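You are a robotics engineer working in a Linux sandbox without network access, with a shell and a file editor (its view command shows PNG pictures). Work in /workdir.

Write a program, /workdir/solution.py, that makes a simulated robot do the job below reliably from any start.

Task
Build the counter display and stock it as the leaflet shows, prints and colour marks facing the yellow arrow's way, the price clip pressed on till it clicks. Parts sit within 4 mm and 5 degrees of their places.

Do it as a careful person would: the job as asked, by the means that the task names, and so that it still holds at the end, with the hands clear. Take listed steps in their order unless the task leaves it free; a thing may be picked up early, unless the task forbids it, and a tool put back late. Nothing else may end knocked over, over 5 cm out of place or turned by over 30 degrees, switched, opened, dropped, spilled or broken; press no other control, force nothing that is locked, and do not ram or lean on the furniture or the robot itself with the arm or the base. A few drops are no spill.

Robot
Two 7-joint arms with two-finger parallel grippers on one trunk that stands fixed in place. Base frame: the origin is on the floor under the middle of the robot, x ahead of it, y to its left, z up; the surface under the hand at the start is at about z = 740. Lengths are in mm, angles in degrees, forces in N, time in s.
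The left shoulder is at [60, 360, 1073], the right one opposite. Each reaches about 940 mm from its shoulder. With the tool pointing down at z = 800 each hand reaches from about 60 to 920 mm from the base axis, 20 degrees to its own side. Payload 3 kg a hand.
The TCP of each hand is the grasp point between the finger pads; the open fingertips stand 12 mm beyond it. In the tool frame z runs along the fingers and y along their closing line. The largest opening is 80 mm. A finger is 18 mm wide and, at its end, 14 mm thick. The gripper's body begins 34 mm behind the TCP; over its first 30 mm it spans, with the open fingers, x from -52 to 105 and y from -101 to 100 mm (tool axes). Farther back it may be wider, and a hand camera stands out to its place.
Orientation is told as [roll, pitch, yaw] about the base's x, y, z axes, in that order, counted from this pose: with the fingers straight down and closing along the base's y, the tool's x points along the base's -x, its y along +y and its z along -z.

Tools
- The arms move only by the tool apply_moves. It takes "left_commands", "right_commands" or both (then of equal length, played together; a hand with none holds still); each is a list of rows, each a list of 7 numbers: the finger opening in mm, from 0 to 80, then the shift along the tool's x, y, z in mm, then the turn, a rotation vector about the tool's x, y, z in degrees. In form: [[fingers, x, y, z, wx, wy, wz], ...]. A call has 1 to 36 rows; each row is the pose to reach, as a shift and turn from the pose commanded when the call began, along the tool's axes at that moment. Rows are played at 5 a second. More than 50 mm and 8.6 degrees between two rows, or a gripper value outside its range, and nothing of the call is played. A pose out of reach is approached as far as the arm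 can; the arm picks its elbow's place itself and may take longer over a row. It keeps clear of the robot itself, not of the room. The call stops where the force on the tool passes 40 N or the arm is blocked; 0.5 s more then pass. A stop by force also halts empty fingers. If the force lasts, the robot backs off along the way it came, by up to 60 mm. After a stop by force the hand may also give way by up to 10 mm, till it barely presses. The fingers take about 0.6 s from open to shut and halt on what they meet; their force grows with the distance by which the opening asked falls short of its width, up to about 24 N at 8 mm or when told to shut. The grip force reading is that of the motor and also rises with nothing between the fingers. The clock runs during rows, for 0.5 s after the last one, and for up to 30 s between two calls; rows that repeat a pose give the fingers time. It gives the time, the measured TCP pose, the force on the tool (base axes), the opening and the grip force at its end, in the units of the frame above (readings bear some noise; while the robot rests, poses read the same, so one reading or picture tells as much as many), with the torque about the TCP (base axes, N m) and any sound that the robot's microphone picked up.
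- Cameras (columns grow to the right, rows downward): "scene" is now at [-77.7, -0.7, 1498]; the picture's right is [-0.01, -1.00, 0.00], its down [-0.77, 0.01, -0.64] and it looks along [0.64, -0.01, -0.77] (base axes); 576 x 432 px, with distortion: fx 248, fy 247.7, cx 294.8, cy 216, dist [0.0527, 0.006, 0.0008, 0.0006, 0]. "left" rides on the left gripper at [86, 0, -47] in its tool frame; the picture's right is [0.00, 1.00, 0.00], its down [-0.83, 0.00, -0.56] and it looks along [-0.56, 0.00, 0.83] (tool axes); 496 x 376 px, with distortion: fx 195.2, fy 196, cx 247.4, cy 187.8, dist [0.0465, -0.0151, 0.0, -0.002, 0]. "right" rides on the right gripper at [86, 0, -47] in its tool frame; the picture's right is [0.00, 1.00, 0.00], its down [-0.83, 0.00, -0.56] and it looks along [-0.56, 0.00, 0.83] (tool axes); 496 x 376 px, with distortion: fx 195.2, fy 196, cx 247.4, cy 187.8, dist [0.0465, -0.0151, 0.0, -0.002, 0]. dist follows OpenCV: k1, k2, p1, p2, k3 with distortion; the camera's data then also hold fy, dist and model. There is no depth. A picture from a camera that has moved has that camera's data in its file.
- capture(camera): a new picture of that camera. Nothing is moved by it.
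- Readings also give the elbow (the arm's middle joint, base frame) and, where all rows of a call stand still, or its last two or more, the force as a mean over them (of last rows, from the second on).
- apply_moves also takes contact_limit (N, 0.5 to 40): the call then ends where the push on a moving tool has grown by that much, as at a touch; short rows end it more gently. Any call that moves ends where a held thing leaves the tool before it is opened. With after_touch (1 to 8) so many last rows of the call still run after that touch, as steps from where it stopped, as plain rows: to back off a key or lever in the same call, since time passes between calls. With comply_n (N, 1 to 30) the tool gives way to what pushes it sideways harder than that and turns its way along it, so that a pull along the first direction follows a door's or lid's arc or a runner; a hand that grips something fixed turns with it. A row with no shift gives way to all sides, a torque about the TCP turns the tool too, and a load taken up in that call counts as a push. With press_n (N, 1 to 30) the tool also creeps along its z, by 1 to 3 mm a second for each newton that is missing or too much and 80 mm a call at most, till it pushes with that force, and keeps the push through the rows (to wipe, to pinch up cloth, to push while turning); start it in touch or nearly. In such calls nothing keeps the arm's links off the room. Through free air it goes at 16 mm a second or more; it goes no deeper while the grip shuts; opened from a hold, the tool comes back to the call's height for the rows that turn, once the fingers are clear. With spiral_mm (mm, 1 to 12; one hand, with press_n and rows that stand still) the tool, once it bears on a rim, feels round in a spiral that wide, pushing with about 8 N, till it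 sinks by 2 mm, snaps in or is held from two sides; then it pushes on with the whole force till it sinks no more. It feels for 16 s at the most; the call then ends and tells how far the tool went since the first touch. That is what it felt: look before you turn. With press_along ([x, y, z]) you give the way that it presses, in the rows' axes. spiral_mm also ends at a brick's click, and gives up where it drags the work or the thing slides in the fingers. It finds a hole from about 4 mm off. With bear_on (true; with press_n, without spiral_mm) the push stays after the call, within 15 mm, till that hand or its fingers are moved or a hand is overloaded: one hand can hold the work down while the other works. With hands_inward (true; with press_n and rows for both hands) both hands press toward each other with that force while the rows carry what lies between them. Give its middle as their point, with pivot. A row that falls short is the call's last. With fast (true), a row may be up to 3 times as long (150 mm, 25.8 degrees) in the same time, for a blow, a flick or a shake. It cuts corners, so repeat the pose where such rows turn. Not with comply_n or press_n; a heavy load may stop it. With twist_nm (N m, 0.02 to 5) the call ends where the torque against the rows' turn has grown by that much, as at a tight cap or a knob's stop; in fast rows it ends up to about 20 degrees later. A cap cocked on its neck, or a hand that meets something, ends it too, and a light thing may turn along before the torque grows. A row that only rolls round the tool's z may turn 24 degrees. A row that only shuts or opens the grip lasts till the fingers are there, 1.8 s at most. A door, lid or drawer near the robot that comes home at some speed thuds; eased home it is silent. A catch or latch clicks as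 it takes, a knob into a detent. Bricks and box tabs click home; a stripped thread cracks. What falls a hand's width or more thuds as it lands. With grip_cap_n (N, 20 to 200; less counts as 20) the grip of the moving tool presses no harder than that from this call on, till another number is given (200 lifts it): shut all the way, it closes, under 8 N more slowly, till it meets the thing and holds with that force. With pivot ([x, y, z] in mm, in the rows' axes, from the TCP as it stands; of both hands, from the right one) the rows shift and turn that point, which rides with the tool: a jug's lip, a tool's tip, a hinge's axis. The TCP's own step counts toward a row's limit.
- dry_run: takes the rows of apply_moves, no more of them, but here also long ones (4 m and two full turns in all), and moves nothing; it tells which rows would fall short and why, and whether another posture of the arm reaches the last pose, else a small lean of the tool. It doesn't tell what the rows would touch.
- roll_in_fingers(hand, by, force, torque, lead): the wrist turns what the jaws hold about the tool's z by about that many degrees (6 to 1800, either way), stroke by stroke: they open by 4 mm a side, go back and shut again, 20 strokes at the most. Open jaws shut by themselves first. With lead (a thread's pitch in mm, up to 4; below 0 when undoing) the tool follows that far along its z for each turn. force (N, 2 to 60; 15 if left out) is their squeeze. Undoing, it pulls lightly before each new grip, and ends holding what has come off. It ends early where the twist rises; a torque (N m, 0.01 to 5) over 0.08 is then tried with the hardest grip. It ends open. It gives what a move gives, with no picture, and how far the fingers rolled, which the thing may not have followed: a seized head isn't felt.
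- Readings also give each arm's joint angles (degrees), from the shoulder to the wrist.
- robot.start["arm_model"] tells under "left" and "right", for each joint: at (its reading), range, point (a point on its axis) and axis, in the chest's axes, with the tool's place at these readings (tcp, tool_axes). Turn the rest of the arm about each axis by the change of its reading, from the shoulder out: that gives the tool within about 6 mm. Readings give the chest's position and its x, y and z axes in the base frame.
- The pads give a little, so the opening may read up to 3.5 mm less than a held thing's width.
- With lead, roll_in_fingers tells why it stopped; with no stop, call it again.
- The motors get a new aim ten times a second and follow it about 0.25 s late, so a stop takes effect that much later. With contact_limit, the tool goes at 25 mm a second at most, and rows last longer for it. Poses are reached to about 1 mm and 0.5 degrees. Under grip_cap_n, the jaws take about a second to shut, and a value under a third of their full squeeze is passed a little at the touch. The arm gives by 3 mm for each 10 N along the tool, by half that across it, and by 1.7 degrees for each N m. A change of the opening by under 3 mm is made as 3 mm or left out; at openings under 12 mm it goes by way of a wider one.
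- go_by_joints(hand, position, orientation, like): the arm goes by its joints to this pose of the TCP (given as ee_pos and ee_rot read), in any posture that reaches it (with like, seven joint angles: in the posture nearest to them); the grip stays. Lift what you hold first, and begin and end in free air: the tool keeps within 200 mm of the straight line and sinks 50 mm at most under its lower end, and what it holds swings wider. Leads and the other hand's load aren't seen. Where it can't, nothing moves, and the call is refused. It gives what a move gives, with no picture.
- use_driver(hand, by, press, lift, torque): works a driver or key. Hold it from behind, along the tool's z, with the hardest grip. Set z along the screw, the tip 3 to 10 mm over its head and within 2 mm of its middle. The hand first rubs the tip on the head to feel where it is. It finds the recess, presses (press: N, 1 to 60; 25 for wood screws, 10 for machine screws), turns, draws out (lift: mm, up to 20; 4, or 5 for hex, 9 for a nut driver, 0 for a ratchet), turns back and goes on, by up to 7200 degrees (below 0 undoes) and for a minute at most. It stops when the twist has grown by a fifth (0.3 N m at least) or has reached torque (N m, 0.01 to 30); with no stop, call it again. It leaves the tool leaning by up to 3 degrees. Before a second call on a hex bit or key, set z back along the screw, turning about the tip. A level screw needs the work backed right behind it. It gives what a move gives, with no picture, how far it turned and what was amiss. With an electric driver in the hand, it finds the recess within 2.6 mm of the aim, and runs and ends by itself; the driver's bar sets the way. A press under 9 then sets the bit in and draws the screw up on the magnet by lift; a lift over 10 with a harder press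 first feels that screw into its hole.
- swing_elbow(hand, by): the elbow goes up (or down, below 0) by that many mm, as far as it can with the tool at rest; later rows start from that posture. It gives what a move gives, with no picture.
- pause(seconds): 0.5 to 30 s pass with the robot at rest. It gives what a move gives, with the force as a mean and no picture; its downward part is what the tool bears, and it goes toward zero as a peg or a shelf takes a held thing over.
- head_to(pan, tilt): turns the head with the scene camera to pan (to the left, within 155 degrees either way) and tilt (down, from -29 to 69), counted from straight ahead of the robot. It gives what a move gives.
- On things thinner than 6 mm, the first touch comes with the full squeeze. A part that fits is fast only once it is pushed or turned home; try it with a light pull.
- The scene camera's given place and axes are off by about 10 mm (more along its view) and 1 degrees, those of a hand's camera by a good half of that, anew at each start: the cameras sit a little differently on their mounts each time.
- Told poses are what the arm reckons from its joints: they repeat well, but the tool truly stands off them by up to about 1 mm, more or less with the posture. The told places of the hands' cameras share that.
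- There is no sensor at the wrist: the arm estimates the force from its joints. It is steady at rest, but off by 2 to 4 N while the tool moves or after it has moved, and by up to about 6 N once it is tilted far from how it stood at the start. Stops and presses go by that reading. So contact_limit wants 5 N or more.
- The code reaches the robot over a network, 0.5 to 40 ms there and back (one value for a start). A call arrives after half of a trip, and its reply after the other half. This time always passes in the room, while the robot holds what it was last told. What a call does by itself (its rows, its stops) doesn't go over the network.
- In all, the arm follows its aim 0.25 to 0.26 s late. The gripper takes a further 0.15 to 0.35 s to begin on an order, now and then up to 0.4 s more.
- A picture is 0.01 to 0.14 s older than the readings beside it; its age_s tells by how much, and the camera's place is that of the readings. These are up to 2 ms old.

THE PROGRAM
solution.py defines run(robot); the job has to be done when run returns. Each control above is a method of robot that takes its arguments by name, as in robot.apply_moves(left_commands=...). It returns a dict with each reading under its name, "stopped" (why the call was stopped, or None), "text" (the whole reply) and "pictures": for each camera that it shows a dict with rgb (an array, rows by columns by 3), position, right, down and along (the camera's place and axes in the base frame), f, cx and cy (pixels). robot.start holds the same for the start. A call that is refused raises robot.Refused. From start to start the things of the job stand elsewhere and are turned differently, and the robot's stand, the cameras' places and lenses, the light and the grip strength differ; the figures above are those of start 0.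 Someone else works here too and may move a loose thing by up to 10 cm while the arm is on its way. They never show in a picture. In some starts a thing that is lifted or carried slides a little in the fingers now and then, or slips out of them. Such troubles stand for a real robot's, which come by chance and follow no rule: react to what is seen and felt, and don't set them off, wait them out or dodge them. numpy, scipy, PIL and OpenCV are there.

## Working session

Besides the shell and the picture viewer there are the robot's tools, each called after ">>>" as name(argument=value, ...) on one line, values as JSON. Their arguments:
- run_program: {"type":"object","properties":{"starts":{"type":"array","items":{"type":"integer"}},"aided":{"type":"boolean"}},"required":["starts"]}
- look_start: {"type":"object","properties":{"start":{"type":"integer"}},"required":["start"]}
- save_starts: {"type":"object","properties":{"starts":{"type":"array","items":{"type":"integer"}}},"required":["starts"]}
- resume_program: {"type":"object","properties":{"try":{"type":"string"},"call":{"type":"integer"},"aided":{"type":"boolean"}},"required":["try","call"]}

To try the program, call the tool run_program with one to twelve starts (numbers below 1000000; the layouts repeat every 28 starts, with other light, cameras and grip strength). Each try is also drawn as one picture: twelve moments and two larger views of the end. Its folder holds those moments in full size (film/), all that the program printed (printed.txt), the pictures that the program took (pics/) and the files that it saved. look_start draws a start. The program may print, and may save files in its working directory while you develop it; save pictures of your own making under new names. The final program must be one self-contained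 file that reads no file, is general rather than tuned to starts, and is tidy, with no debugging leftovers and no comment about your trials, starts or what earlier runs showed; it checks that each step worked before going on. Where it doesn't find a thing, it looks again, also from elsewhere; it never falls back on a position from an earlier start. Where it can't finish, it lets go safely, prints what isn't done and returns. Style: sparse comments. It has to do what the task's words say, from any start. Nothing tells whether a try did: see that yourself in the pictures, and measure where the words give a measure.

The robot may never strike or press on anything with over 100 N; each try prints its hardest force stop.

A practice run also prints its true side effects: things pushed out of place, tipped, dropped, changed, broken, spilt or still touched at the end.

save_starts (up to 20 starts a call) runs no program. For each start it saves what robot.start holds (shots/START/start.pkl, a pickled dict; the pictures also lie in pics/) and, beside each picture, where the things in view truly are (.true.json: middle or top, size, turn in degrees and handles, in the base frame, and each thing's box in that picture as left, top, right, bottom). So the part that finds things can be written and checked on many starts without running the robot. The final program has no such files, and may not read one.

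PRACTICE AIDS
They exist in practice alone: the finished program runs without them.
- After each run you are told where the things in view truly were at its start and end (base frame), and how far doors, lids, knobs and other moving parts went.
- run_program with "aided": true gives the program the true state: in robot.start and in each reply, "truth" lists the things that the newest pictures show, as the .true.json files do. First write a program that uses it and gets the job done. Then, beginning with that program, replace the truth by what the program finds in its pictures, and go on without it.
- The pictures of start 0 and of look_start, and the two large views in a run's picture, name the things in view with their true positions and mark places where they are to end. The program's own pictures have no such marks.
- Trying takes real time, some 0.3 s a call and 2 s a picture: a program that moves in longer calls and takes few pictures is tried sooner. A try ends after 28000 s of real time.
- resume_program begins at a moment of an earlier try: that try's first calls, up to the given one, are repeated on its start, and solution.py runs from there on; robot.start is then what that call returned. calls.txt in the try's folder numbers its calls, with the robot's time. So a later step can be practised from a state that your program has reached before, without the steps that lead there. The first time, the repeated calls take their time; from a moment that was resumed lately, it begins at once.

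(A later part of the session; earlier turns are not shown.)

```bash
cd /workdir && cat src/i_hands.py
```

```text
# ---------------------------------------------------------------- picking up and putting in

Seat = collections.namedtuple('Seat', 'goal depth hosts play hook aside', defaults=(0, 0))
Home = collections.namedtuple('Home', 'pose host arm grasp')
HOVER = 20.0
LIGHT_GRIP, FULL_GRIP = 20, 200
FIRMLY = (0.5, 0.3, 0.5, 0.4, 0.5, 0.4)
RETRIES = ((0, 0), (0, 0), (0, 1.1), (0, -1.1), (1.1, 0), (-1.1, 0), (0, 2.1), (0, -2.1), (1.3, 1.3), (-1.3, -1.3),
           (1.3, -1.3), (-1.3, 1.3), (0, 3.1), (0, -3.1))


class Handler(Planner):
    """Picks things up and sets them down, looking before and after."""

    home = None

    def nearby(self, thing, views):
        """What shares a holder with a thing and stands close to it, as far as these views show it."""
        return [t for t in self.things if t is not thing and thing.host and thing.host in (t, t.host)
                and np.linalg.norm(t.middle - thing.middle) < t.shape.radius + thing.shape.radius + 30
                and any(view.inside(view.project(t.corners)).mean() > 0.3 for view in views)]

    def recheck(self, thing, views):
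        """Brings a thing's pose up to date; it has to be about where it was."""
        if not thing.host and gap_between(blocks_of([thing]), blocks_of([self.base]), 120) < 100:
            self.check_base(views)
        before = thing.pose
        evidence = [Evidence(view, [t for t in self.things if t is not thing]) for view in views]
        things = [thing, *self.nearby(thing, views)]
        support, _ = fit(views, things, self.freedoms(things), self.things, (6, 3))[thing]
        log('  recheck',thing.name,'%.2f'%support,untwist(inv(before)@thing.pose))
        reviewed, thing.reviewed = thing.reviewed, False
        if reviewed and support < 0.25:
            thing.pose = before
            return
        if not (thing.host or thing.askew or reviewed):
            stay, found = self.rate(thing, thing.pose, evidence, False), self.search(thing, evidence, (thing.middle, 130))
            if found.merit > 1.3 * stay.merit + 50 and np.linalg.norm(thing.at(found.pose).middle - thing.middle) > 4:
                thing.pose, support = found.pose, 0
        if support < 0.25 or apart(before, thing.pose)[0] > 9:
            raise Moved(thing, 'is not where it was')

    def lower(self, arm, pose, slow, limit, up=UP):
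        """Goes down to a pose, gently within some spans of height above it. Gives the height left."""
        heights, height = [], (arm.aim - pose)[:3, 3] @ up
        while height > 0:
            gentle = any(low < height < high + 3 for low, high in slow)
            height = max(0, height - (1.2 if gentle else 4.5))
            heights.append(height)
        self.move(arm, *(shifted(pose, h * up) for h in heights), rest=0, bearing=True, contact_limit=limit)
        return (arm.pose - pose)[:3, 3] @ up

    def approach(self, thing, arm, grasp, pick):
        """Brings the open fingers just over a thing, by a last look at it. Gives the pose of the grasp."""
        spin = inv(thing.pose) @ pick
        pose = pick @ grasp.pose
        over = shifted(pose, 50 * way_up(pose))
        self.make_room(arm, [pose, over])
        self.fingers(arm, grasp.opening, grip_cap_n=FULL_GRIP)
        self.travel(arm, over, rest=2)
        self.recheck(thing, [self.picture(arm)])
        thing.pose = thing.pose @ spin
        pose = thing.pose @ grasp.pose
        self.move(arm, shifted(pose, 27 * way_up(pose)), rest=0)
        return pose

    def grip(self, thing, arm, grasp, pick):
        pose = self.approach(thing, arm, grasp, pick)
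        up, host = way_up(pose), thing.host
        if grasp.touch:
            left = self.lower(arm, shifted(pose, -3.5 * up), [(0, 14)], 5, up) - 3.5
            self.move(arm, shifted(pose, max(left + 1, -1) * up), bearing=True)
        else:
            left = self.lower(arm, pose, [(10, 24)], 8, up)
        if left > 2.5 or (grasp.width and not self.close_on(thing, arm, grasp)):
            arm.misses.append(pose)
            self.move(arm, shifted(pose, 50 * up))
            raise Moved(thing, 'could not be reached by the fingers' if left > 2.5 else 'was not between the fingers')
        self.home = Home(thing.pose, host, arm, grasp)

    def close_on(self, thing, arm, grasp):
        """Shuts the fingers, and opens them again if they don't meet the width expected."""
        self.fingers(arm, 0)
        if abs(arm.opening - grasp.width + 0.5) > min(4.5, 1 + grasp.width / 4):
            self.fingers(arm, grasp.opening)
            return False
        # The jaws centre and square what they hold, and squash what is hollow.
        slip = untwist(inv(arm.pose) @ thing.pose @ grasp.pose) * [1, 0, 1, 0, 1, 0]
        arm.held, arm.grip, arm.width = thing, twist(slip) @ inv(grasp.pose), arm.opening
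        if thing.hollow and abs(grasp.pose[:3, 1] @ (thing.shape.high - thing.shape.low)) < grasp.width + 1:
            squash = np.clip(1 - (arm.opening + 0.6) / grasp.width, 0, 0.05)
            thing.shape = joined((thing.usual, np.diag([*(1 - squash * abs(grasp.pose[:3, 1])), 1])))
        thing.host, thing.askew = None, False
        arm.settle(arm.pose)
        return True

    def lift(self, arm):
        self.move(arm, raised(arm.aim, 14), step=4, rest=0, contact_limit=20)

    def let_go(self, arm, opening):
        if arm.held:
            arm.release()
            self.fingers(arm, opening)
        self.move(arm, raised(arm.aim, 22), step=12, rest=0, contact_limit=12)
        self.move(arm, raised(arm.aim, 28), rest=2)

    def watch(self, arm, final):
        """Brings the other hand's camera to where it sees the foot of the held thing from the side, if it can."""
        thing = arm.held
        low, high = thing.shape.low, thing.shape.high
        points = grid_of(thing.pose, *np.c_[low, (low + high) / 2, high][:2], [low[2] - 10, low[2] + 15])
        keep_off = [arm.hand(final, 80), arm.hand(raised(final, 70), 80), thing.at(final @ arm.grip)]
        try:
            self.aim_at(self.other(arm), points, 180 + 0.25 * thing.shape.radius, azimuth=heading(arm.pose[:, 1]),
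                        dip=36, either=True, extra=self.body(arm), keep_off=keep_off)
            return [self.other(arm)]
        except Trouble:
            log('  no watcher')
            return []

    def fit_held(self, arm, views):
        """Fits the held thing from several guesses of how it has slid; it has slid only if that fits plainly better."""
        thing = arm.held
        others = [t for t in self.things if t is not thing]
        evidence = [Evidence(view, others) for view in views]
        area = sum(e.gain(thing)[1] for e in evidence) + 200

        def rate(pose, sigma, radii, tries):
            trial = thing.at(pose)
            support, _ = fit(views, [trial], [Free([trial], sigma, arm.pose)], others, radii, tries)[trial]
            gained, covered = sum(e.gain(trial) for e in evidence)
            shift, tilt = apart(thing.pose, trial.pose)
            doubt = 0.003 * np.hypot(shift, tilt) + min(tilt, 4.5) * 1.2 / thing.shape.radius + 0.05 * (tries > 0)
            merit = support * min(1, 0.6 + 0.5 * covered / area) + gained / area - doubt
            return Find(merit, gained / area, support, trial.pose)

        finds = [rate(thing.pose, FIRMLY, (3, 2.5), 0)]
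        near = [(0, down, 0) for down in range(-4, 21, 4)] + [(3, 0, 0), (-3, 0, 0), (0, 2, 4), (0, 2, -4)]
        far = list(itertools.product((0, 5, -5), (-10, 0, 5, 10, 16), (0, 8, -8, 18, -18)))
        if thing.card:
            far += itertools.product((0, 7, -7), (0, 8, 16), (30, -30, 44, -44, 58, -58))
        for slides in (near, far):
            finds += [rate(raised(arm.pose @ twist([aside, 0, 0, 0, turn, 0]) @ arm.grip, -down),
                           (2, 0.4, 2, 0.6, 2.5, 0.6), (10, 4, 2.5), 100) for aside, down, turn in slides]
            best = max(finds, key=lambda find: find.merit)
            if best.support > (0.47 if thing.card else 0.4):
                break
        log('  held still %.2f %.2f %.2f slid %.2f %.2f %.2f'%(*finds[0][:3],*max(finds[1:],key=lambda f:f[0])[:3]),untwist(inv(arm.pose)@max(finds[1:],key=lambda f:f[0])[3]@inv(thing.pose)@arm.pose))
        if best.support > 0.2:
            thing.pose = best.pose

    def sight(self, arm, hosts, views):
        """Finds how a thing lies in the fingers and how its hosts stand. Gives the most that any has shifted."""
        thing = arm.held
        before = {t: t.corners for t in (thing, *hosts)}
        log_before=thing.pose
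        wobbles = [Free([view], [1, 1, 1, 0.15, 0.15, 0.15]) for view in views if view.camera != arm.name]
        if hosts:
            fit(views, hosts, [*self.freedoms(hosts), *wobbles], self.things, (9, 4))
        self.fit_held(arm, views)
        held = Free([thing], FIRMLY, arm.pose)
        r=fit(views, [thing, *hosts], [held, *self.freedoms(hosts), *wobbles], self.things, (3, 2.5), 0)
        arm.grip = inv(arm.pose) @ thing.pose
        log('  sight',thing.name,untwist(inv(arm.pose)@thing.pose@inv(log_before)@arm.pose),' '.join('%s %.2f/%d'%(t.name[:7],*q) for t,q in r.items()))
        if self.base in hosts:
            self.check_base(views)
        return max(np.linalg.norm(t.corners - corners, axis=1).max() for t, corners in before.items())

    def press_home(self, arm):
        """Pushes harder and harder till there is a click, which may also come as the push eases."""
        start = arm.aim
        while not self.clicked() and arm.force[2] < 28 and arm.aim[2, 3] > start[2, 3] - 17:
            self.move(arm, raised(arm.aim, -2), bearing=True)
        while not self.clicked() and arm.aim[2, 3] < start[2, 3] + 3:
            self.move(arm, raised(arm.aim, 2), bearing=True)
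        return self.clicked()

    def clicked(self):
        return any('snap' in sound or 'click' in sound for sound in self.sounds)

    def descend(self, arm, seat, hand):
        """Lowers a held thing into its seat. One with a hook first lays its long leg against what it hangs on."""
        if seat.hook:
            self.move(arm, hand(seat.depth + 9, -2.5), rest=0)
            if self.lower(arm, hand(seat.hook, -2.5), [(0, 9)], 8) > 2.5:
                return False
            self.move(arm, hand(seat.hook, 0.5), step=1, bearing=True)
        else:
            self.move(arm, hand(seat.depth + 9), rest=0)
        self.sounds.clear()
        left = self.lower(arm, hand(-2, 0.5 if seat.hook else 0), [(seat.depth - 3, seat.depth + 3), (0, 3)], 8) - 2
        log('  lowered',arm.held.name,'left %.1f'%left)
        if arm.held is self.clip:
            return self.clicked() or (left < 8.5 and self.press_home(arm))
        return left < 5

    def sits(self, thing, seat, slack=1.0):
        """Whether a thing is in its seat, as far as it is known."""
        off = abs(untwist(inv(seat.goal()) @ thing.pose))
        if thing.round:
            off[3:] = np.degrees(np.arccos(min(1, thing.pose[2, 2]))), 0, 0
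        log('  sits',thing.name,off)
        return np.linalg.norm(off[:3]) < 3.8 * slack and off[3:].max() < (7 if thing in self.wings else 4.5) * slack

    def turned(self, arm, grasp):
        """Whether a card has turned far in the fingers."""
        return arm.held.card and apart(arm.held.pose @ grasp.pose, arm.pose)[1] > 11

    def free_place(self, arm, rests, *hands):
        """Where on the table a held thing can stand or lie in one of some rests, with room for the hand in these poses."""
        thing, obstacles = arm.held, self.obstacles(arm.held)
        spots = itertools.islice(self.free_spots(thing), 12)
        rests = [thing.centred(rest) for rest in lying(thing.shape, (0, 0)) + rests]
        places = [spot @ frame(yaw=yaw) @ rest for spot in spots for yaw in range(0, 360, 45) for rest in rests]
        costs = [sum(self.access(arm, raised(place, 3) @ hand, arm.width + 8, obstacles) for hand in hands)
                 for place in places]
        if min(costs, default=np.inf) == np.inf:
            raise Trouble(f'there is no room to set the {thing.name} down')
        return places[np.argmin(costs)]

    def regrip(self, arm, grasp):
        """Stands a card on the table and grips it anew."""
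        thing = arm.held
        arm.grip = inv(arm.pose) @ thing.pose
        place = self.free_place(arm, [], grasp.pose, inv(arm.grip))
        log('  REGRIP',thing.name,pstr(place),untwist(arm.grip@grasp.pose))
        self.stand(arm, place)
        self.fingers(arm, grasp.width + 6)
        self.move(arm, place @ grasp.pose, step=4, contact_limit=10)
        self.fingers(arm, 0)
        arm.grip = inv(arm.pose) @ place
        self.lift(arm)

    def look_at_card(self, arm, grasp, goal):
        """Sees, high above its goal, whether a card hangs as it should, and puts that right."""
        for _ in range(3):
            self.travel(arm, arm.eased(at_height(goal @ grasp.pose, 1090)), rest=2)
            self.fit_held(arm, [self.picture(arm)])
            if not self.turned(arm, grasp):
                return
            self.regrip(arm, grasp)
        raise Trouble(f'the {arm.held.name} keeps turning in the fingers')

    def insert(self, arm, grasp, seat, spin):
        thing = arm.held
        hosts = [t for t in seat.hosts if t in self.things]
        size = (thing.shape.high - thing.shape.low)[:2]
        lengthwise = frame(yaw=90 * size.argmax())
        along = across = end = 0
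        as_taken = arm.grip

        def hand(lift, back=0):
            # A long part that was held up at one end is tried again with only that end moved.
            nudge = frame(along, across / (1 + abs(end)), 0, end * np.degrees(across / size.max()))
            return raised(seat.goal() @ lengthwise @ nudge @ inv(lengthwise) @ frame(0, back) @ spin, lift) @ inv(arm.grip)

        def hover():
            if thing.card:
                self.look_at_card(arm, grasp, seat.goal())
            self.make_room(arm, [hand(0), hand(seat.depth + HOVER)])
            self.travel(arm, hand(seat.depth + HOVER, seat.aside), rest=2)
            return self.watch(arm, hand(0)) + [arm]

        watchers = hover()
        for number, (along, across) in enumerate(RETRIES):
            if number % 3 == 2 and thing.goods:
                arm.grip = as_taken
                arm.settle(arm.pose)
            for _ in range(3):
                shift = self.sight(arm, hosts, [self.picture(a) for a in watchers])
                rise = (thing.pose @ lengthwise)[2, 0] * size.max()
                if number and abs(rise) > 6:
                    end = np.sign(rise)
                if shift < 3:
                    break
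                if self.turned(arm, grasp) or self.gap_to_other(arm, [hand(0), hand(seat.depth + HOVER)]) < 6:
                    log('  REHOVER')
                    watchers = hover()
                else:
                    self.move(arm, hand(seat.depth + HOVER), step=20, rest=2)
            if self.descend(arm, seat, hand):
                self.move(arm, raised(arm.pose, 0.3), rest=1, bearing=True)
                if thing is not self.clip:
                    self.sight(arm, hosts, [self.picture(a) for a in watchers])
                if thing is self.clip or self.sits(thing, seat, 2.1 if thing.goods else 1.4):
                    goal, play = seat.goal() @ spin, np.multiply(seat.play, [2, 2, 0, 1, 1, 1])
                    off = np.clip(untwist(inv(goal) @ thing.pose), -play, play)
                    self.put(thing, goal @ twist(off), seat.hosts[0], seat.play)
                    self.let_go(arm, grasp.opening)
                    return
            self.move(arm, raised(arm.aim, 4), step=2, rest=0, bearing=True)
            self.move(arm, at_height(arm.aim, hand(seat.depth + HOVER)[2, 3]), step=12, rest=2)
        raise Trouble(f'the {thing.name} does not go in')

    def stand(self, arm, place):
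        """Lowers a held thing to a place, till it is borne."""
        thing = arm.held
        self.make_room(arm, [place @ inv(arm.grip)])
        self.travel(arm, raised(place, 25) @ inv(arm.grip), rest=2)
        self.sight(arm, [], [self.picture(arm)])
        self.move(arm, raised(place, 12) @ inv(arm.grip), rest=0)
        left = self.lower(arm, raised(place, -9) @ inv(arm.grip), [(0, 12)], 6) - 9
        log('  set down',thing.name,'left %.1f'%left)
        if left < -8.3:
            raise Trouble(f'nothing bears the {thing.name}')

    def set_down(self, arm, opening, place):
        self.stand(arm, place)
        self.put(arm.held, place)
        self.let_go(arm, opening)

    def set_in_rack(self, arm, grasp, place):
        place = inv(self.rack.pose) @ place
        self.insert(arm, grasp, Seat(lambda: self.rack.pose @ place, 15, [self.rack], IN_RACK[arm.held.name]), frame())

    def put_back(self):
        """Sets what is held where it stood or, if it had fallen or can't go back, on a free spot."""
        for arm in (arm for arm in self.arms if arm.held):
            home, opening = self.home, min(80, arm.width + 14)
            if arm.held.card and home.host is self.rack:
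                self.set_in_rack(arm, home.grasp, home.pose)
            elif arm is home.arm and home.pose[2, 2] > 0.99:
                with contextlib.suppress(Trouble):
                    self.set_down(arm, opening, home.pose)
            if arm.held:
                self.set_down(arm, opening, self.free_place(arm, arm.held.rests, inv(arm.grip)))

    def hand_over(self, giver, opening, taker, grasp, meeting):
        """One hand holds a thing in the air, and the other takes it by another grasp."""
        thing = giver.held
        self.travel(giver, meeting @ inv(giver.grip), rest=2)
        # Two full grips at once can crush a carton.
        squeeze = LIGHT_GRIP if thing.hollow else FULL_GRIP
        self.fingers(giver, 0, grip_cap_n=squeeze)
        self.fingers(taker, grasp.opening, grip_cap_n=squeeze)
        for _ in range(3):
            self.travel(taker, thing.pose @ grasp.pose @ frame(0, 0, -40), rest=2)
            view = self.picture(taker)
            self.sight(giver, [], [view, self.picture(giver)])
            view.pose, seen = view.told @ taker.mount, thing.at(thing.pose)
            r=fit([view], [seen], [Free([seen], [1.2, 1.2, 1.2, 0.3, 0.3, 0.3])], radii=(5, 2.5))
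            log('  taker sees',untwist(inv(thing.pose)@seen.pose),r[seen])
            pose = seen.pose @ grasp.pose
            if self.clearance(taker, [pose @ frame(0, 0, -40), pose], blocks_of([giver.hand()])) < 0:
                raise Trouble(f'the {thing.name} has turned in the fingers')
            self.move(taker, pose @ frame(0, 0, -25), rest=0)
            if not self.move(taker, pose, step=4, contact_limit=6):
                thing.pose = seen.pose
                if self.close_on(thing, taker, grasp):
                    giver.release()
                    self.fingers(giver, opening)
                    self.fingers(taker, 0, grip_cap_n=FULL_GRIP)
                    self.move(giver, giver.aim @ frame(0, 0, -50), step=12, rest=0)
                    return
            self.move(taker, pose @ frame(0, 0, -40), step=12)
        raise Trouble(f'the {thing.name} does not pass from hand to hand')
```

```bash
cd /workdir && cat src/j_job.py
```

```text
# ---------------------------------------------------------------- the job

MOST_GOES = 14
MOST_TROUBLES = 5


class Job(Handler):
    rack_eased = False
    display_place = None

    def spanning(self, y, entry, rest):
        """The pose of a part that joins the wings: it meets them at one height and comes to rest at another."""
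        left, right = sorted((apply(wing.pose, [0, y, entry]) for wing in self.wings),
                             key=lambda point: point @ self.base.pose[:3, 0])
        return frame(*(left + right)[:2] / 2, TABLE + FLOOR + rest, heading(right - left))

    def steps(self):
        """The parts in the leaflet's order, each with its seat."""
        base, wings, card = self.base, self.wings, (1, 0.7, 1, 1.5, 0.4, 0.3)
        yield self.clip, Seat(lambda: base.pose @ frame(0, -108.6, 39), 21, [base], (2, 0.4, 1, 1, 1, 0.3), 15.5)
        for wing, side in zip(wings, (-1, 1)):
            yield wing, Seat(lambda s=side: base.pose @ frame(s * SIDE, 11.9, FLOOR), 32, [base],
                             (0.6, 0.8, 0.7, 0.3, 1.5, 0.3))
        yield self.brace, Seat(lambda: self.spanning(82.5, 89, 40), 49, [base, *wings], card, aside=5)
        for kind, (y, z) in STEPS.items():
            yield self.part[f'{kind} tier'], Seat(lambda y=y, z=z: self.spanning(y, z + 26, z), 26, [base, *wings],
                                                  (1.5, 1, 0.7, 0.3, 0.3, 0.4), aside=-8 * (kind == 'cream'))
        for kind, (colour, x) in itertools.product(('cream', 'serum', 'lip balm'), POCKETS.items()):
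            tier = self.part[f'{kind} tier']
            yield self.part[f'{colour} {kind}'], Seat(lambda t=tier, x=x: t.pose @ frame(x, 0, 6), 20, [base, *self.tiers],
                                                      (0.8, 0.8, 1.5, 2, 2, 2))
        yield self.header, Seat(lambda: self.spanning(63.5, 200, 147), 53, [base, *wings, *self.tiers], card)
        yield self.part['topper'], Seat(lambda: self.header.pose @ frame(75, 0, 99), 26, [base, self.header],
                                        (1.5, 0.7, 1.5, 2, 2, 1.5), 21.5)

    def ways(self, thing, goal):
        """Ways to take a thing to its goal, each with one plan for every hand that holds it."""
        ways = [(plan,) for plan in self.plans(thing, goal) if plan.cost < 15]
        upright = thing.pose[2, 2] > 0.99 and not thing.askew
        return ways if ways or upright else self.relays(thing, goal)

    def slide(self, thing, plans):
        """Moves a thing along what it rests on, by gripping or by pushing it."""
        obstacles = self.obstacles(*self.with_contents(thing))
        plans = [plan for plan in sorted(plans, key=lambda plan: plan.cost) if self.clearance(
            plan.arm, [plan.pick @ plan.grasp.pose, plan.place @ plan.grasp.pose], obstacles, plan.grasp.opening) > 2]
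        plan = self.choose(thing, plans, 0)
        if not plan:
            return False
        arm, host = plan.arm, thing.host
        by = (plan.place - plan.pick)[:3, 3] @ self.rack.pose[:3, :3] * [1, 1, 0]
        self.make_room(arm, [plan.place @ plan.grasp.pose])
        self.grip(thing, arm, plan.grasp, plan.pick)
        by, start = self.rack.pose[:3, :3] @ by, arm.aim
        things = {t: t.pose for t in self.with_contents(thing)}
        slack = 0 if arm.held else PUSH_GAP * by / np.linalg.norm(by)
        lift = 2 if host and arm.held else 0
        end = shifted(start, by + slack)
        self.move(arm, raised(start, lift), raised(end, lift), end, step=5, rest=0, bearing=True, contact_limit=18)
        gone = (arm.pose - start)[:3, 3] * [1, 1, 0] - slack
        self.move(arm, shifted(arm.aim, -0.5 * slack), bearing=True)
        self.let_go(arm, plan.grasp.opening)
        thing.host = host
        for t, pose in things.items():
            t.pose = shifted(pose, gone)
        return True

    def rerack(self, thing, plans):
        """Lifts a card out of the rack and sets it in again."""
        plan = self.choose(thing, sorted(plans, key=lambda plan: plan.cost))
        if not plan:
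            return False
        self.grip(thing, plan.arm, plan.grasp, plan.pick)
        self.lift(plan.arm)
        self.set_in_rack(plan.arm, plan.grasp, plan.place)
        return True

    def cost_of(self, thing, goal):
        return min((way[0].cost for way in self.ways(thing, goal)), default=np.inf)

    def slide_header(self, thing, goal):
        """The header stands in the hand's way in the rack; it can slide along its slot."""
        header, start = self.header, self.header.pose
        if header not in self.things or header.host is not self.rack or thing is header:
            return False
        now, before, plans = apply(inv(self.rack.pose), start[:3, 3])[0], self.cost_of(thing, goal), []
        # Once it has left one of the rack's combs, it would catch on that one and drag the rack.
        slides = abs(now) < 76
        for x in (-100, 100, -88, -80, 80, -74):
            header.pose = end = self.rack.pose @ frame(x)
            clear = header.corners[:, 0].min() > self.left.shoulder[0] + 100
            after = self.cost_of(thing, goal) if clear and abs(x - now) > 15 else np.inf
            header.pose = start
            if after < before - 1:
                grasps = grasps_of('header') + pushing_grasps(np.sign(x - now)) * int(slides)
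                plans += [plan._replace(cost=plan.cost + after) for plan in self.plans(header, end, grasps)]
        return self.slide(header, plans) if slides else self.rerack(header, plans)

    def ease_rack(self, thing, goal):
        """The display stands in the hand's way at the rack; the rack can give a little."""
        rack, start, plans = self.rack, thing.pose, []
        if thing.host is not rack or self.rack_eased:
            return False
        before = self.cost_of(thing, goal)
        for far, way in itertools.product((25, 38), (90, 60, 120, 30, 150)):
            by = far * (rack.pose @ frame(yaw=way))[:3, 0]
            thing.pose = shifted(start, by)
            after = self.cost_of(thing, goal)
            thing.pose = start
            if after < before - 1:
                plans += [plan._replace(cost=plan.cost + after + far / 10)
                          for plan in self.plans(rack, shifted(rack.pose, by))]
        self.rack_eased = self.slide(rack, plans)
        return self.rack_eased

    def draw_out(self, thing, goal):
        """Draws a thing that lies flat with the fingertips to where there is room to grip it."""
        flat = abs(thing.pose[2, :2]).max() > 0.95 and not thing.round and not thing.host
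        headings = itertools.product((thing.bearing, thing.bearing + 180), (0, 6, -6, 14, -14, 30, -30, 60, -60, 90))
        plan = flat and self.choose(thing, self.drags(thing, goal, pressing_grasps(thing), headings), 0)
        if not plan:
            return False
        arm = plan.arm
        self.make_room(arm, [plan.place @ plan.grasp.pose])
        pose = self.approach(thing, arm, plan.grasp, plan.pick)
        if abs(self.lower(arm, raised(pose, -7), [(0, 12)], 5) - 7) < 3:
            pressed = raised(arm.pose, -1.3)
            self.move(arm, pressed, bearing=True)
            self.move(arm, shifted(pressed, (plan.place - plan.pick)[:3, 3]), step=4, bearing=True, contact_limit=25)
            thing.pose = shifted(thing.pose, (arm.pose - pressed)[:3, 3] * [1, 1, 0])
        self.move(arm, raised(arm.aim, 50), step=12)
        thing.sure = False
        return True

    def rake_out(self, thing, goal):
        """Draws fallen goods sideways, with the fingertips behind them, to where there is room to grip them."""
        if not thing.goods or thing.host or thing.pose[2, 2] > 0.9:
            return False
        thing.pose, thing.sure = thing.pose @ spins_of(thing, thing.pose)[0], False
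        return self.slide(thing, [plan for way in (thing.bearing - 90, thing.bearing + 90)
                                  for plan in self.drags(thing, goal, raking_grasps(thing, way, 12), [(way, 0)])])

    def push_display(self, by):
        """Pushes the display over the table and sees where it has come to."""
        self.base.reviewed = True
        pushed = self.slide(self.base, self.display_pushes(by))
        self.base.reviewed = False
        if pushed:
            self.look_for(self.base)
        return pushed

    def shift_display(self, thing, _):
        """Pushes the display away from a thing that has fallen beside it, for the time being."""
        if thing.host or self.display_place is not None or self.brace.host is not self.base:
            return False
        self.display_place = self.base.middle
        if any(self.push_display(by) for by in self.display_shifts(thing)[:4]):
            return True
        self.display_place = None
        return False

    def return_display(self):
        """Pushes the display back to where it stood, if it was pushed away."""
        if self.display_place is None:
            return
        for _ in range(3):
            off = (self.display_place - self.base.middle) @ self.base.pose[:3, :2]
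            if abs(off).max() < 15:
                self.display_place = None
                return
            with contextlib.suppress(Trouble, Moved):
                self.push_display(self.base.pose[:3, :2] @ (off * (abs(off) == abs(off).max())))
        self.display_place = None
        print('The display does not go back to where it stood.')

    def move_aside(self, thing, goal):
        """Sets a thing down where it can be gripped as its goal needs."""
        if not thing.goods and thing not in self.tiers:
            return False
        stops = (spot @ frame(yaw=yaw) for spot in self.free_spots(thing) for yaw in range(0, 360, 45))
        if thing in self.tiers:
            on_tray = (self.tray.pose @ frame(0, y, 0, yaw) for y in (66, 90, 120) for yaw in (0, 180))
            others = self.obstacles(thing)
            stops = itertools.chain((stop for stop in on_tray
                                     if gap_between(blocks_of([thing.at(raised(stop, 4))]), others) > 3), stops)
        return self.carry(thing, self.by_way_of(thing, goal, stops))

    def carry(self, thing, plans):
        plan = self.choose(thing, plans)
        if not plan:
            return False
        self.grip(thing, plan.arm, plan.grasp, plan.pick)
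        self.lift(plan.arm)
        self.set_down(plan.arm, plan.grasp.opening, plan.place)
        return True

    def lay_out(self, thing, _):
        """Takes a fallen thing out into the open."""
        if thing.host or thing.pose[2, 2] > 0.99 or not self.carry(thing, self.lay_outs(thing)):
            return False
        thing.sure, thing.askew = False, not thing.resting(thing.pose)
        return True

    def look_again(self, thing, _):
        if thing.host or thing.examined:
            return False
        self.examine(thing)
        return True

    def clear_around(self, thing, _):
        """Sets aside the nearest of the loose things that stand around a thing."""
        gaps = {t: gap_between(blocks_of([t]), blocks_of([thing]), 200) for t in self.things
                if t is not thing and not t.host and (t.goods or t in self.tiers)}
        for other in sorted((t for t in gaps if gaps[t] < 100), key=gaps.get):
            spots = (spot for spot in self.free_spots(other)
                     if np.linalg.norm(spot[:3, 3] - thing.middle) > 90 + thing.shape.radius + other.shape.radius)
            plans = [plan for spot in itertools.islice(spots, 8)
                     for plan in self.plans(other, spot @ frame(yaw=heading(other.pose[:, 0])))]
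            if self.carry(other, sorted(plans, key=lambda plan: plan.cost)):
                return True
        return False

    def ease(self, thing, goal, uses):
        """Does something to make a thing easier to take. What has been done again and again comes last."""
        remedies = (self.move_aside, self.draw_out, self.slide_header, self.ease_rack, self.look_again, self.lay_out,
                    self.rake_out, self.clear_around, self.shift_display)
        for remedy in sorted(remedies, key=lambda remedy: uses[remedy] // 4):
            if remedy(thing, goal):
                uses[remedy] += 1
                return
        raise Trouble(f'there is no way to take the {thing.name}')

    def fetch(self, thing, seat, uses):
        """Gets a thing into the hand that can put it in. Gives that hand's grasp and the thing's spin, or None."""
        if thing not in self.things:
            self.look_for(thing)
        elif not thing.host and not thing.sure:
            self.examine(thing)
        goal = seat.goal()
        ways = self.ways(thing, goal)
        direct = all(len(way) == 1 for way in ways)
        first = self.choose(thing, [way[0] for way in ways], seat.depth + HOVER if direct else 2)
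        if not first:
            self.ease(thing, goal, uses)
            return None
        last = next(way[-1] for way in ways if way[0] is first)
        self.grip(thing, first.arm, first.grasp, first.pick)
        self.lift(first.arm)
        if last is not first:
            self.hand_over(first.arm, first.grasp.opening, last.arm, last.grasp, first.place)
        return last.arm, last.grasp, inv(goal) @ last.place

    def in_place(self, thing, seat, views):
        """Whether these views show a thing in its seat."""
        things = [thing, *(host for host in seat.hosts if host in self.things)]
        support, count = fit(views, things, self.freedoms(things), self.things, (6, 3))[thing]
        log('  placed',thing.name,'%.2f/%d'%(support,count))
        return (support > 0.2 or count < 15) and self.sits(thing, seat, 1.2)

    def install(self, thing, seat):
        """Gets a thing into its seat. After a setback, what is in doubt is looked for before the next go."""
        hold = doubted = None
        troubles, uses, self.base.reviewed = 0, collections.Counter(), False
        for _ in range(MOST_GOES):
            try:
                if hold:
                    self.swing_out(hold[0])
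                else:
                    self.put_back()
                if doubted:
                    before = doubted.pose
                    self.look_for(doubted)
                    doubted.reviewed |= before is not None and apart(before, doubted.pose)[0] < 5
                    doubted = None
                hold = hold or self.fetch(thing, seat, uses)
                if hold:
                    arm, grasp, spin = hold
                    self.insert(arm, grasp, seat, spin)
                    if (self.in_place(thing, seat, [self.picture(arm)]) or thing is self.clip
                            or self.in_place(thing, seat, self.review(thing))):
                        self.return_display()
                        return
                    raise Moved(thing, 'is not in its place')
            except Moved as moved:
                log('  MOVED',moved)
                print(f'Looking again, as {moved}.')
                doubted = moved.thing
            except Trouble as trouble:
                log('  TROUBLE',trouble)
                troubles += 1
                if troubles == MOST_TROUBLES:
                    raise
                print(f'Trying again, as {trouble}.')
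                doubted = doubted or (self.base if hold and hold[0].held else thing)
                # A grasp that keeps failing is given up for another.
                if hold and troubles % 2 == 0 and (self.home.host is self.rack if thing.card else not seat.hook):
                    arm, grasp, spin = hold
                    arm.misses += [seat.goal() @ spin @ grasp.pose] * 2
                    hold = None
            hold = hold if hold and hold[0].held else None
        raise Trouble(f'the {thing.name} does not get to its place')

    def inspect(self):
        """Looks at the display from the front, and closely at any part in doubt. Gives those not in their places."""
        points = grid_of(self.base.pose, (-120, 0, 120), (-110, 70), (40, 250))
        views = []
        for arm in self.arms:
            self.park(self.other(arm))
            views.append(self.look(arm, points, 290, azimuth=heading(self.base.pose[:, 1]) - 35 * arm.side, dip=42))
        parts = self.with_contents(self.base)
        supports = fit(views, parts, self.freedoms(parts), self.things, (5, 3))
        log('  inspect',' '.join('%s %.2f/%d'%(t.name[:8],*r) for t,r in supports.items()))
        doubtful = [(thing, seat) for thing, seat in self.steps()
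                    if (supports[thing][0] < 0.15 and supports[thing][1] > 30) or not self.sits(thing, seat, 1.2)]
        return [thing for thing, seat in doubtful if not self.in_place(thing, seat, self.review(thing))]

    def stand_down(self):
        """Puts down whatever is held and takes both hands away."""
        try:
            self.put_back()
        except (Trouble, Moved) as trouble:
            print(f'Not put back, as {trouble}.')
        for arm in self.arms:
            if arm.held:
                self.lower(arm, at_height(arm.aim, TABLE + 10), [], 6)
                self.let_go(arm, min(80, arm.width + 14))
        self.return_display()
        for arm in self.arms:
            try:
                self.park(arm)
            except Trouble as trouble:
                print(f'Not clear, as {trouble}.')
```

```bash
cd /workdir && sed -n 1,188p src/d_search.py | grep -n "class Evidence" -A60 | head -90; grep -n "def check_base" -A32 src/g_survey.py; grep -n "def still_there" -A22 src/g_survey.py; grep -n "def look_for" -A50 src/g_survey.py; grep -n "def freedoms" -A24 src/*.py
```

```text
55:class Evidence:
56-    """A view, and how far the things known so far account for its pixels."""
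57-
58-    def __init__(self, view, known, stride=2):
59-        self.view, self.stride, self.eye = view, stride, view.pose[:3, 3]
60-        self.pixels = np.mgrid[0:view.size[0]:stride, 0:view.size[1]:stride].reshape(2, -1).T
61-        self.rows = len(range(0, view.size[1], stride))
62-        self.rays = view.rays(self.pixels)
63-        self.logs = logarithm(cv2.GaussianBlur(view.image, (0, 0), 0.7))
64-        self.seen = self.logs[self.pixels[:, 1], self.pixels[:, 0]]
65-        self.depth, owner, material, facing = cast(self.eye, self.rays, [*known, *view.hands])
66-        self.known = agreement(self.seen, logarithm(shade(material, facing)))
67-        self.known[(owner < 0) & ~within(view.table, self.eye + self.rays * self.depth[:, None])] = 0.6
68-        hands = (material == MATERIAL['hand']).reshape(-1, self.rows).astype(np.uint8)
69-        self.depth[cv2.dilate(hands, np.ones((5, 5))).ravel() > 0] = 0
70-
71-    def gain(self, thing, keep=False):
72-        """How many more pixels are accounted for with this thing, and how many it covers."""
73-        index = np.flatnonzero(passes(self.eye, self.rays, thing.bounds))
74-        depth, owner, material, facing = cast(self.eye, self.rays[index], [thing])
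75-        front = (owner == 0) & (depth < self.depth[index] + 0.5)
76-        index = index[front]
77-        fits = agreement(self.seen[index], logarithm(shade(material[front], facing[front])))
78-        gained = float((fits - self.known[index]).sum())
79-        if keep:
80-            self.depth[index], self.known[index] = depth[front], fits
81-        return np.array([gained, len(index)]) * self.stride ** 2
82-
83-    def cells(self, pixels):
84-        pixels = np.clip(np.rint(pixels), 0, self.view.size - 1).astype(int) // self.stride
85-        return pixels[..., 0] * self.rows + pixels[..., 1]
86-
87-    def guess(self, shape, poses):
88-        """A quick gain for many poses of a shape."""
89-        points, areas, materials = surface(shape)
90-        turn = poses[:, :3, :3].transpose(0, 2, 1)
91-        points, areas = points @ turn + poses[:, None, :3, 3], areas @ turn
92-        to_eye = self.eye - points
93-        distance = np.linalg.norm(to_eye, axis=2)
94-        size = (areas * to_eye).sum(2) / distance ** 3 * self.view.focal.prod()
95-        pose, point = np.nonzero(size > 0)
96-        pixels = np.rint(self.view.project(points[pose, point])).astype(int)
97-        inside = self.view.inside(pixels, 0)
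98-        pose, point, pixels = pose[inside], point[inside], pixels[inside]
99-        cell = self.cells(pixels)
100-        areas = areas[pose, point]
101-        expected = logarithm(shade(materials[point], areas / np.linalg.norm(areas, axis=1)[:, None]))
102-        gain = agreement(self.logs[pixels[:, 1], pixels[:, 0]], expected) - self.known[cell] - 0.1
103-        return np.bincount(pose, gain * size[pose, point] * (distance[pose, point] < self.depth[cell] + 6), len(poses))
104-
105-
106-def table_outline(views):
107-    """The outline of the large patches of table top that some views show."""
108-    points = []
109-    for view in views:
110-        logs = logarithm(cv2.GaussianBlur(view.image, (0, 0), 1.5))
111-        bare = agreement(logs, logarithm(PALETTE[MATERIAL['table']])) > 0.7
112-        _, patch, stats, _ = cv2.connectedComponentsWithStats(
113-            cv2.morphologyEx(bare.astype(np.uint8), cv2.MORPH_OPEN, np.ones((5, 5))))
114-        sizes = stats[1:, cv2.CC_STAT_AREA]
115-        rays = view.rays(np.argwhere(np.r_[False, sizes > 0.15 * sizes.max(initial=0)][patch])[::7, ::-1])
390:    def check_base(self, views):
391-        """A base that was moved along its walls still fits them, so its edges have to fit both ways."""
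392-        display = [t.at(t.pose) for t in self.with_contents(self.base)]
393-        others = [t for t in self.things if self.base not in (t, t.host)]
394-        log('  cross %.2f'%crosswise(views, display, others))
395-        if not self.base.reviewed and crosswise(views, display, others) < 0.17:
396-            fit(views, display, [on_table(display, 1, 0.5)], others, (5, 3))
397-            if crosswise(views, display, others) < 0.2:
398-                raise Moved(self.base, 'is not where it was')
399-
400-    def scan(self, place, height):
401-        """Two views of the table around a place, from above whatever of this height may be there."""
402-        arm, views, area = self.free_arm(place), [], frame(*place, TABLE)
403-        unknown = Thing('unknown', Shape([box(-150, 150, -150, 150, 0, height, 'white')]), area)
404-        for turn in (-45, 45):
405-            try:
406-                views.append(self.look(arm, grid_of(area, (-120, 0, 120), (-120, 0, 120), [20]), 260, dip=68,
407-                                       azimuth=heading(place - arm.shoulder[:2]) + turn, keep_off=[unknown]))
408-            except Trouble:
409-                continue
410-        return views
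411-
412-    def landings(self, thing):
413-        """How a thing may stand after a fall straight down: on or in what lies under it, upright or leaning."""
414-        foot = frame(*thing.middle[:2], thing.corners[:, 2].min(), thing.bearing)
415-        floor = at_height(foot, self.floor(thing.middle[None, :2])[0])
416-        return [raised(floor, lift) @ frame(roll=lean) @ inv(foot) @ thing.pose
417-                for lift in (0, 16, 36) for lean in (0, 5, -5, 12, -12, 24, -24)]
418-
419-    def look_for(self, thing):
420-        """Searches around where a thing was last seen, then all over the table. A faint likeness is tried last."""
421-        holders = {self.base: ['yellow', 'teal'], self.rack: ['plate', 'wood']}
422-        if (thing.host or thing in holders) and thing in self.things and self.still_there(thing):
378:    def still_there(self, thing):
379-        """Whether a second look shows a thing in what holds it, or the base or the rack where it was."""
380-        things, views = [thing, thing.host] if thing.host else self.with_contents(thing), self.review(thing)
381-        before = {t: t.pose for t in self.things}
382-        support, _ = fit(views, things, self.freedoms([thing], 1.5), self.things, (8, 3))[thing]
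383-        log('  still there',thing.name,'%.2f %.2f'%(support,crosswise(views, things, self.things)))
384-        thing.reviewed = support > 0.35 if thing.host else crosswise(views, things, self.things) > 0.3
385-        if not thing.reviewed:
386-            for t, pose in before.items():
387-                t.pose = pose
388-        return thing.reviewed
389-
390-    def check_base(self, views):
391-        """A base that was moved along its walls still fits them, so its edges have to fit both ways."""
392-        display = [t.at(t.pose) for t in self.with_contents(self.base)]
393-        others = [t for t in self.things if self.base not in (t, t.host)]
394-        log('  cross %.2f'%crosswise(views, display, others))
395-        if not self.base.reviewed and crosswise(views, display, others) < 0.17:
396-            fit(views, display, [on_table(display, 1, 0.5)], others, (5, 3))
397-            if crosswise(views, display, others) < 0.2:
398-                raise Moved(self.base, 'is not where it was')
399-
400-    def scan(self, place, height):
419:    def look_for(self, thing):
420-        """Searches around where a thing was last seen, then all over the table. A faint likeness is tried last."""
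421-        holders = {self.base: ['yellow', 'teal'], self.rack: ['plate', 'wood']}
422-        if (thing.host or thing in holders) and thing in self.things and self.still_there(thing):
423-            return
424-        if thing.host is self.rack and not self.still_there(self.rack):
425-            thing = self.rack
426-        places, guesses = ([], []) if thing.pose is None else ([thing.middle[:2]], self.landings(thing))
427-        rest = [self.tray.pose[:2, 3] + shift for shift in itertools.product((-60, 200), range(-250, 751, 250))]
428-        places += sorted(rest, key=lambda place: np.linalg.norm(place - (places or rest)[0]))
429-        contents = {t: inv(thing.pose) @ t.pose for t in self.things if t.host is thing}
430-        whole = thing.holding(contents, holders.get(thing))
431-        self.forget(thing)
432-        finds = []
433-        for count, place in enumerate(places, 1):
434-            views = self.scan(place, max(110, whole.shape.high[2] + 5))
435-            fallen = thing not in holders and len(views) > 1
436-            self.forget(*contents)
437-            evidence = [Evidence(view, self.things) for view in views]
438-            if views and self.find(whole, evidence, (place, 230), guesses * (fallen and count < 4), fallen):
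439-                finds.append((whole.merit, whole.pose, whole.askew, views))
440-                finds.sort(key=lambda find: find[0])
441-                self.forget(whole)
442-            self.things += contents
443-            while finds and (finds[-1][0] > 700 or count in (4, len(places))):
444-                _, pose, askew, views = finds.pop()
445-                self.put(thing, pose)
446-                thing.askew = askew
447-                for t, within_it in contents.items():
448-                    self.put(t, pose @ within_it, thing, t.play)
449-                try:
450-                    return None if thing in holders and whole.sure else self.examine(thing, views)
451-                except (Moved, Trouble):
452-                    self.forget(thing)
453-        raise Trouble(f'the {thing.name} is not to be seen')
454-
455-    def overview(self):
456-        """Views from high above, as many as it takes to find the furniture."""
457-        views = []
458-        for places in OVERVIEWS:
459-            for x, y, yaw, pitch in places:
460-                arm = self.left if y > 0 else self.right
461-                self.travel(arm, tool(x, y, 1120, yaw, pitch))
462-                views.append(self.picture(arm))
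463-            if self.find_furniture(views):
464-                return views
465-        raise Trouble('the base, the rack or the tray is not to be seen')
466-
467-    def close_views(self, swing):
468-        """Views of the base from all round, of the rack and of the tray, from above any goods that may be there."""
469-        views, unknown = [], Part('goods', Shape([box(-150, 330, -260, 170, 0, 95, 'white')]))
src/g_survey.py:107:    def freedoms(self, things, scale=1.0):
src/g_survey.py-108-        """Each thing may move in its own way, and with what holds it."""
src/g_survey.py-109-        hosts = {t.host or t for t in things}
src/g_survey.py-110-        return ([on_table(self.with_contents(host), 2 * scale, scale) for host in self.things if host in hosts]
src/g_survey.py-111-                + [thing.freedom(scale) for thing in things if thing.host or thing.askew])
src/g_survey.py-112-
src/g_survey.py-113-    def floor(self, places):
src/g_survey.py-114-        """The height of the table, or of a plate on it, at some places."""
src/g_survey.py-115-        heights = np.full(len(places), TABLE)
src/g_survey.py-116-        for thing in (self.rack, self.tray, self.base):
src/g_survey.py-117-            if thing in self.things:
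src/g_survey.py-118-                local = apply(inv(thing.pose), np.c_[places, heights])[:, :2]
src/g_survey.py-119-                over = (abs(local - thing.shape.centres[0, :2]) < thing.shape.halves[0, :2] + 7).all(1)
src/g_survey.py-120-                heights[over] = TABLE + 2 * thing.shape.halves[0, 2]
src/g_survey.py-121-        return heights
src/g_survey.py-122-
src/g_survey.py-123-    def rate(self, thing, pose, evidence, rough=True):
src/g_survey.py-124-        """Fits a thing from a guess, and tells how well the pictures bear it out."""
src/g_survey.py-125-        trial = thing.at(pose)
src/g_survey.py-126-        views = [e.view for e in evidence if e.view.inside(e.view.project(trial.middle), -40)] or [evidence[0].view]
src/g_survey.py-127-        near = [t for t in self.things if t is not thing
src/g_survey.py-128-                and np.linalg.norm(t.middle - trial.middle) < t.shape.radius + thing.shape.radius + 120]
src/g_survey.py-129-        if rough:
src/g_survey.py-130-            fit(views, [trial], [loosely(trial, 6, 7, thing.askew)], near, (8, 3), 200)
src/g_survey.py-131-        support, count = fit(views, [trial], [loosely(trial, 1, 1, thing.askew)], near, (2.5,), 0)[trial]
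```

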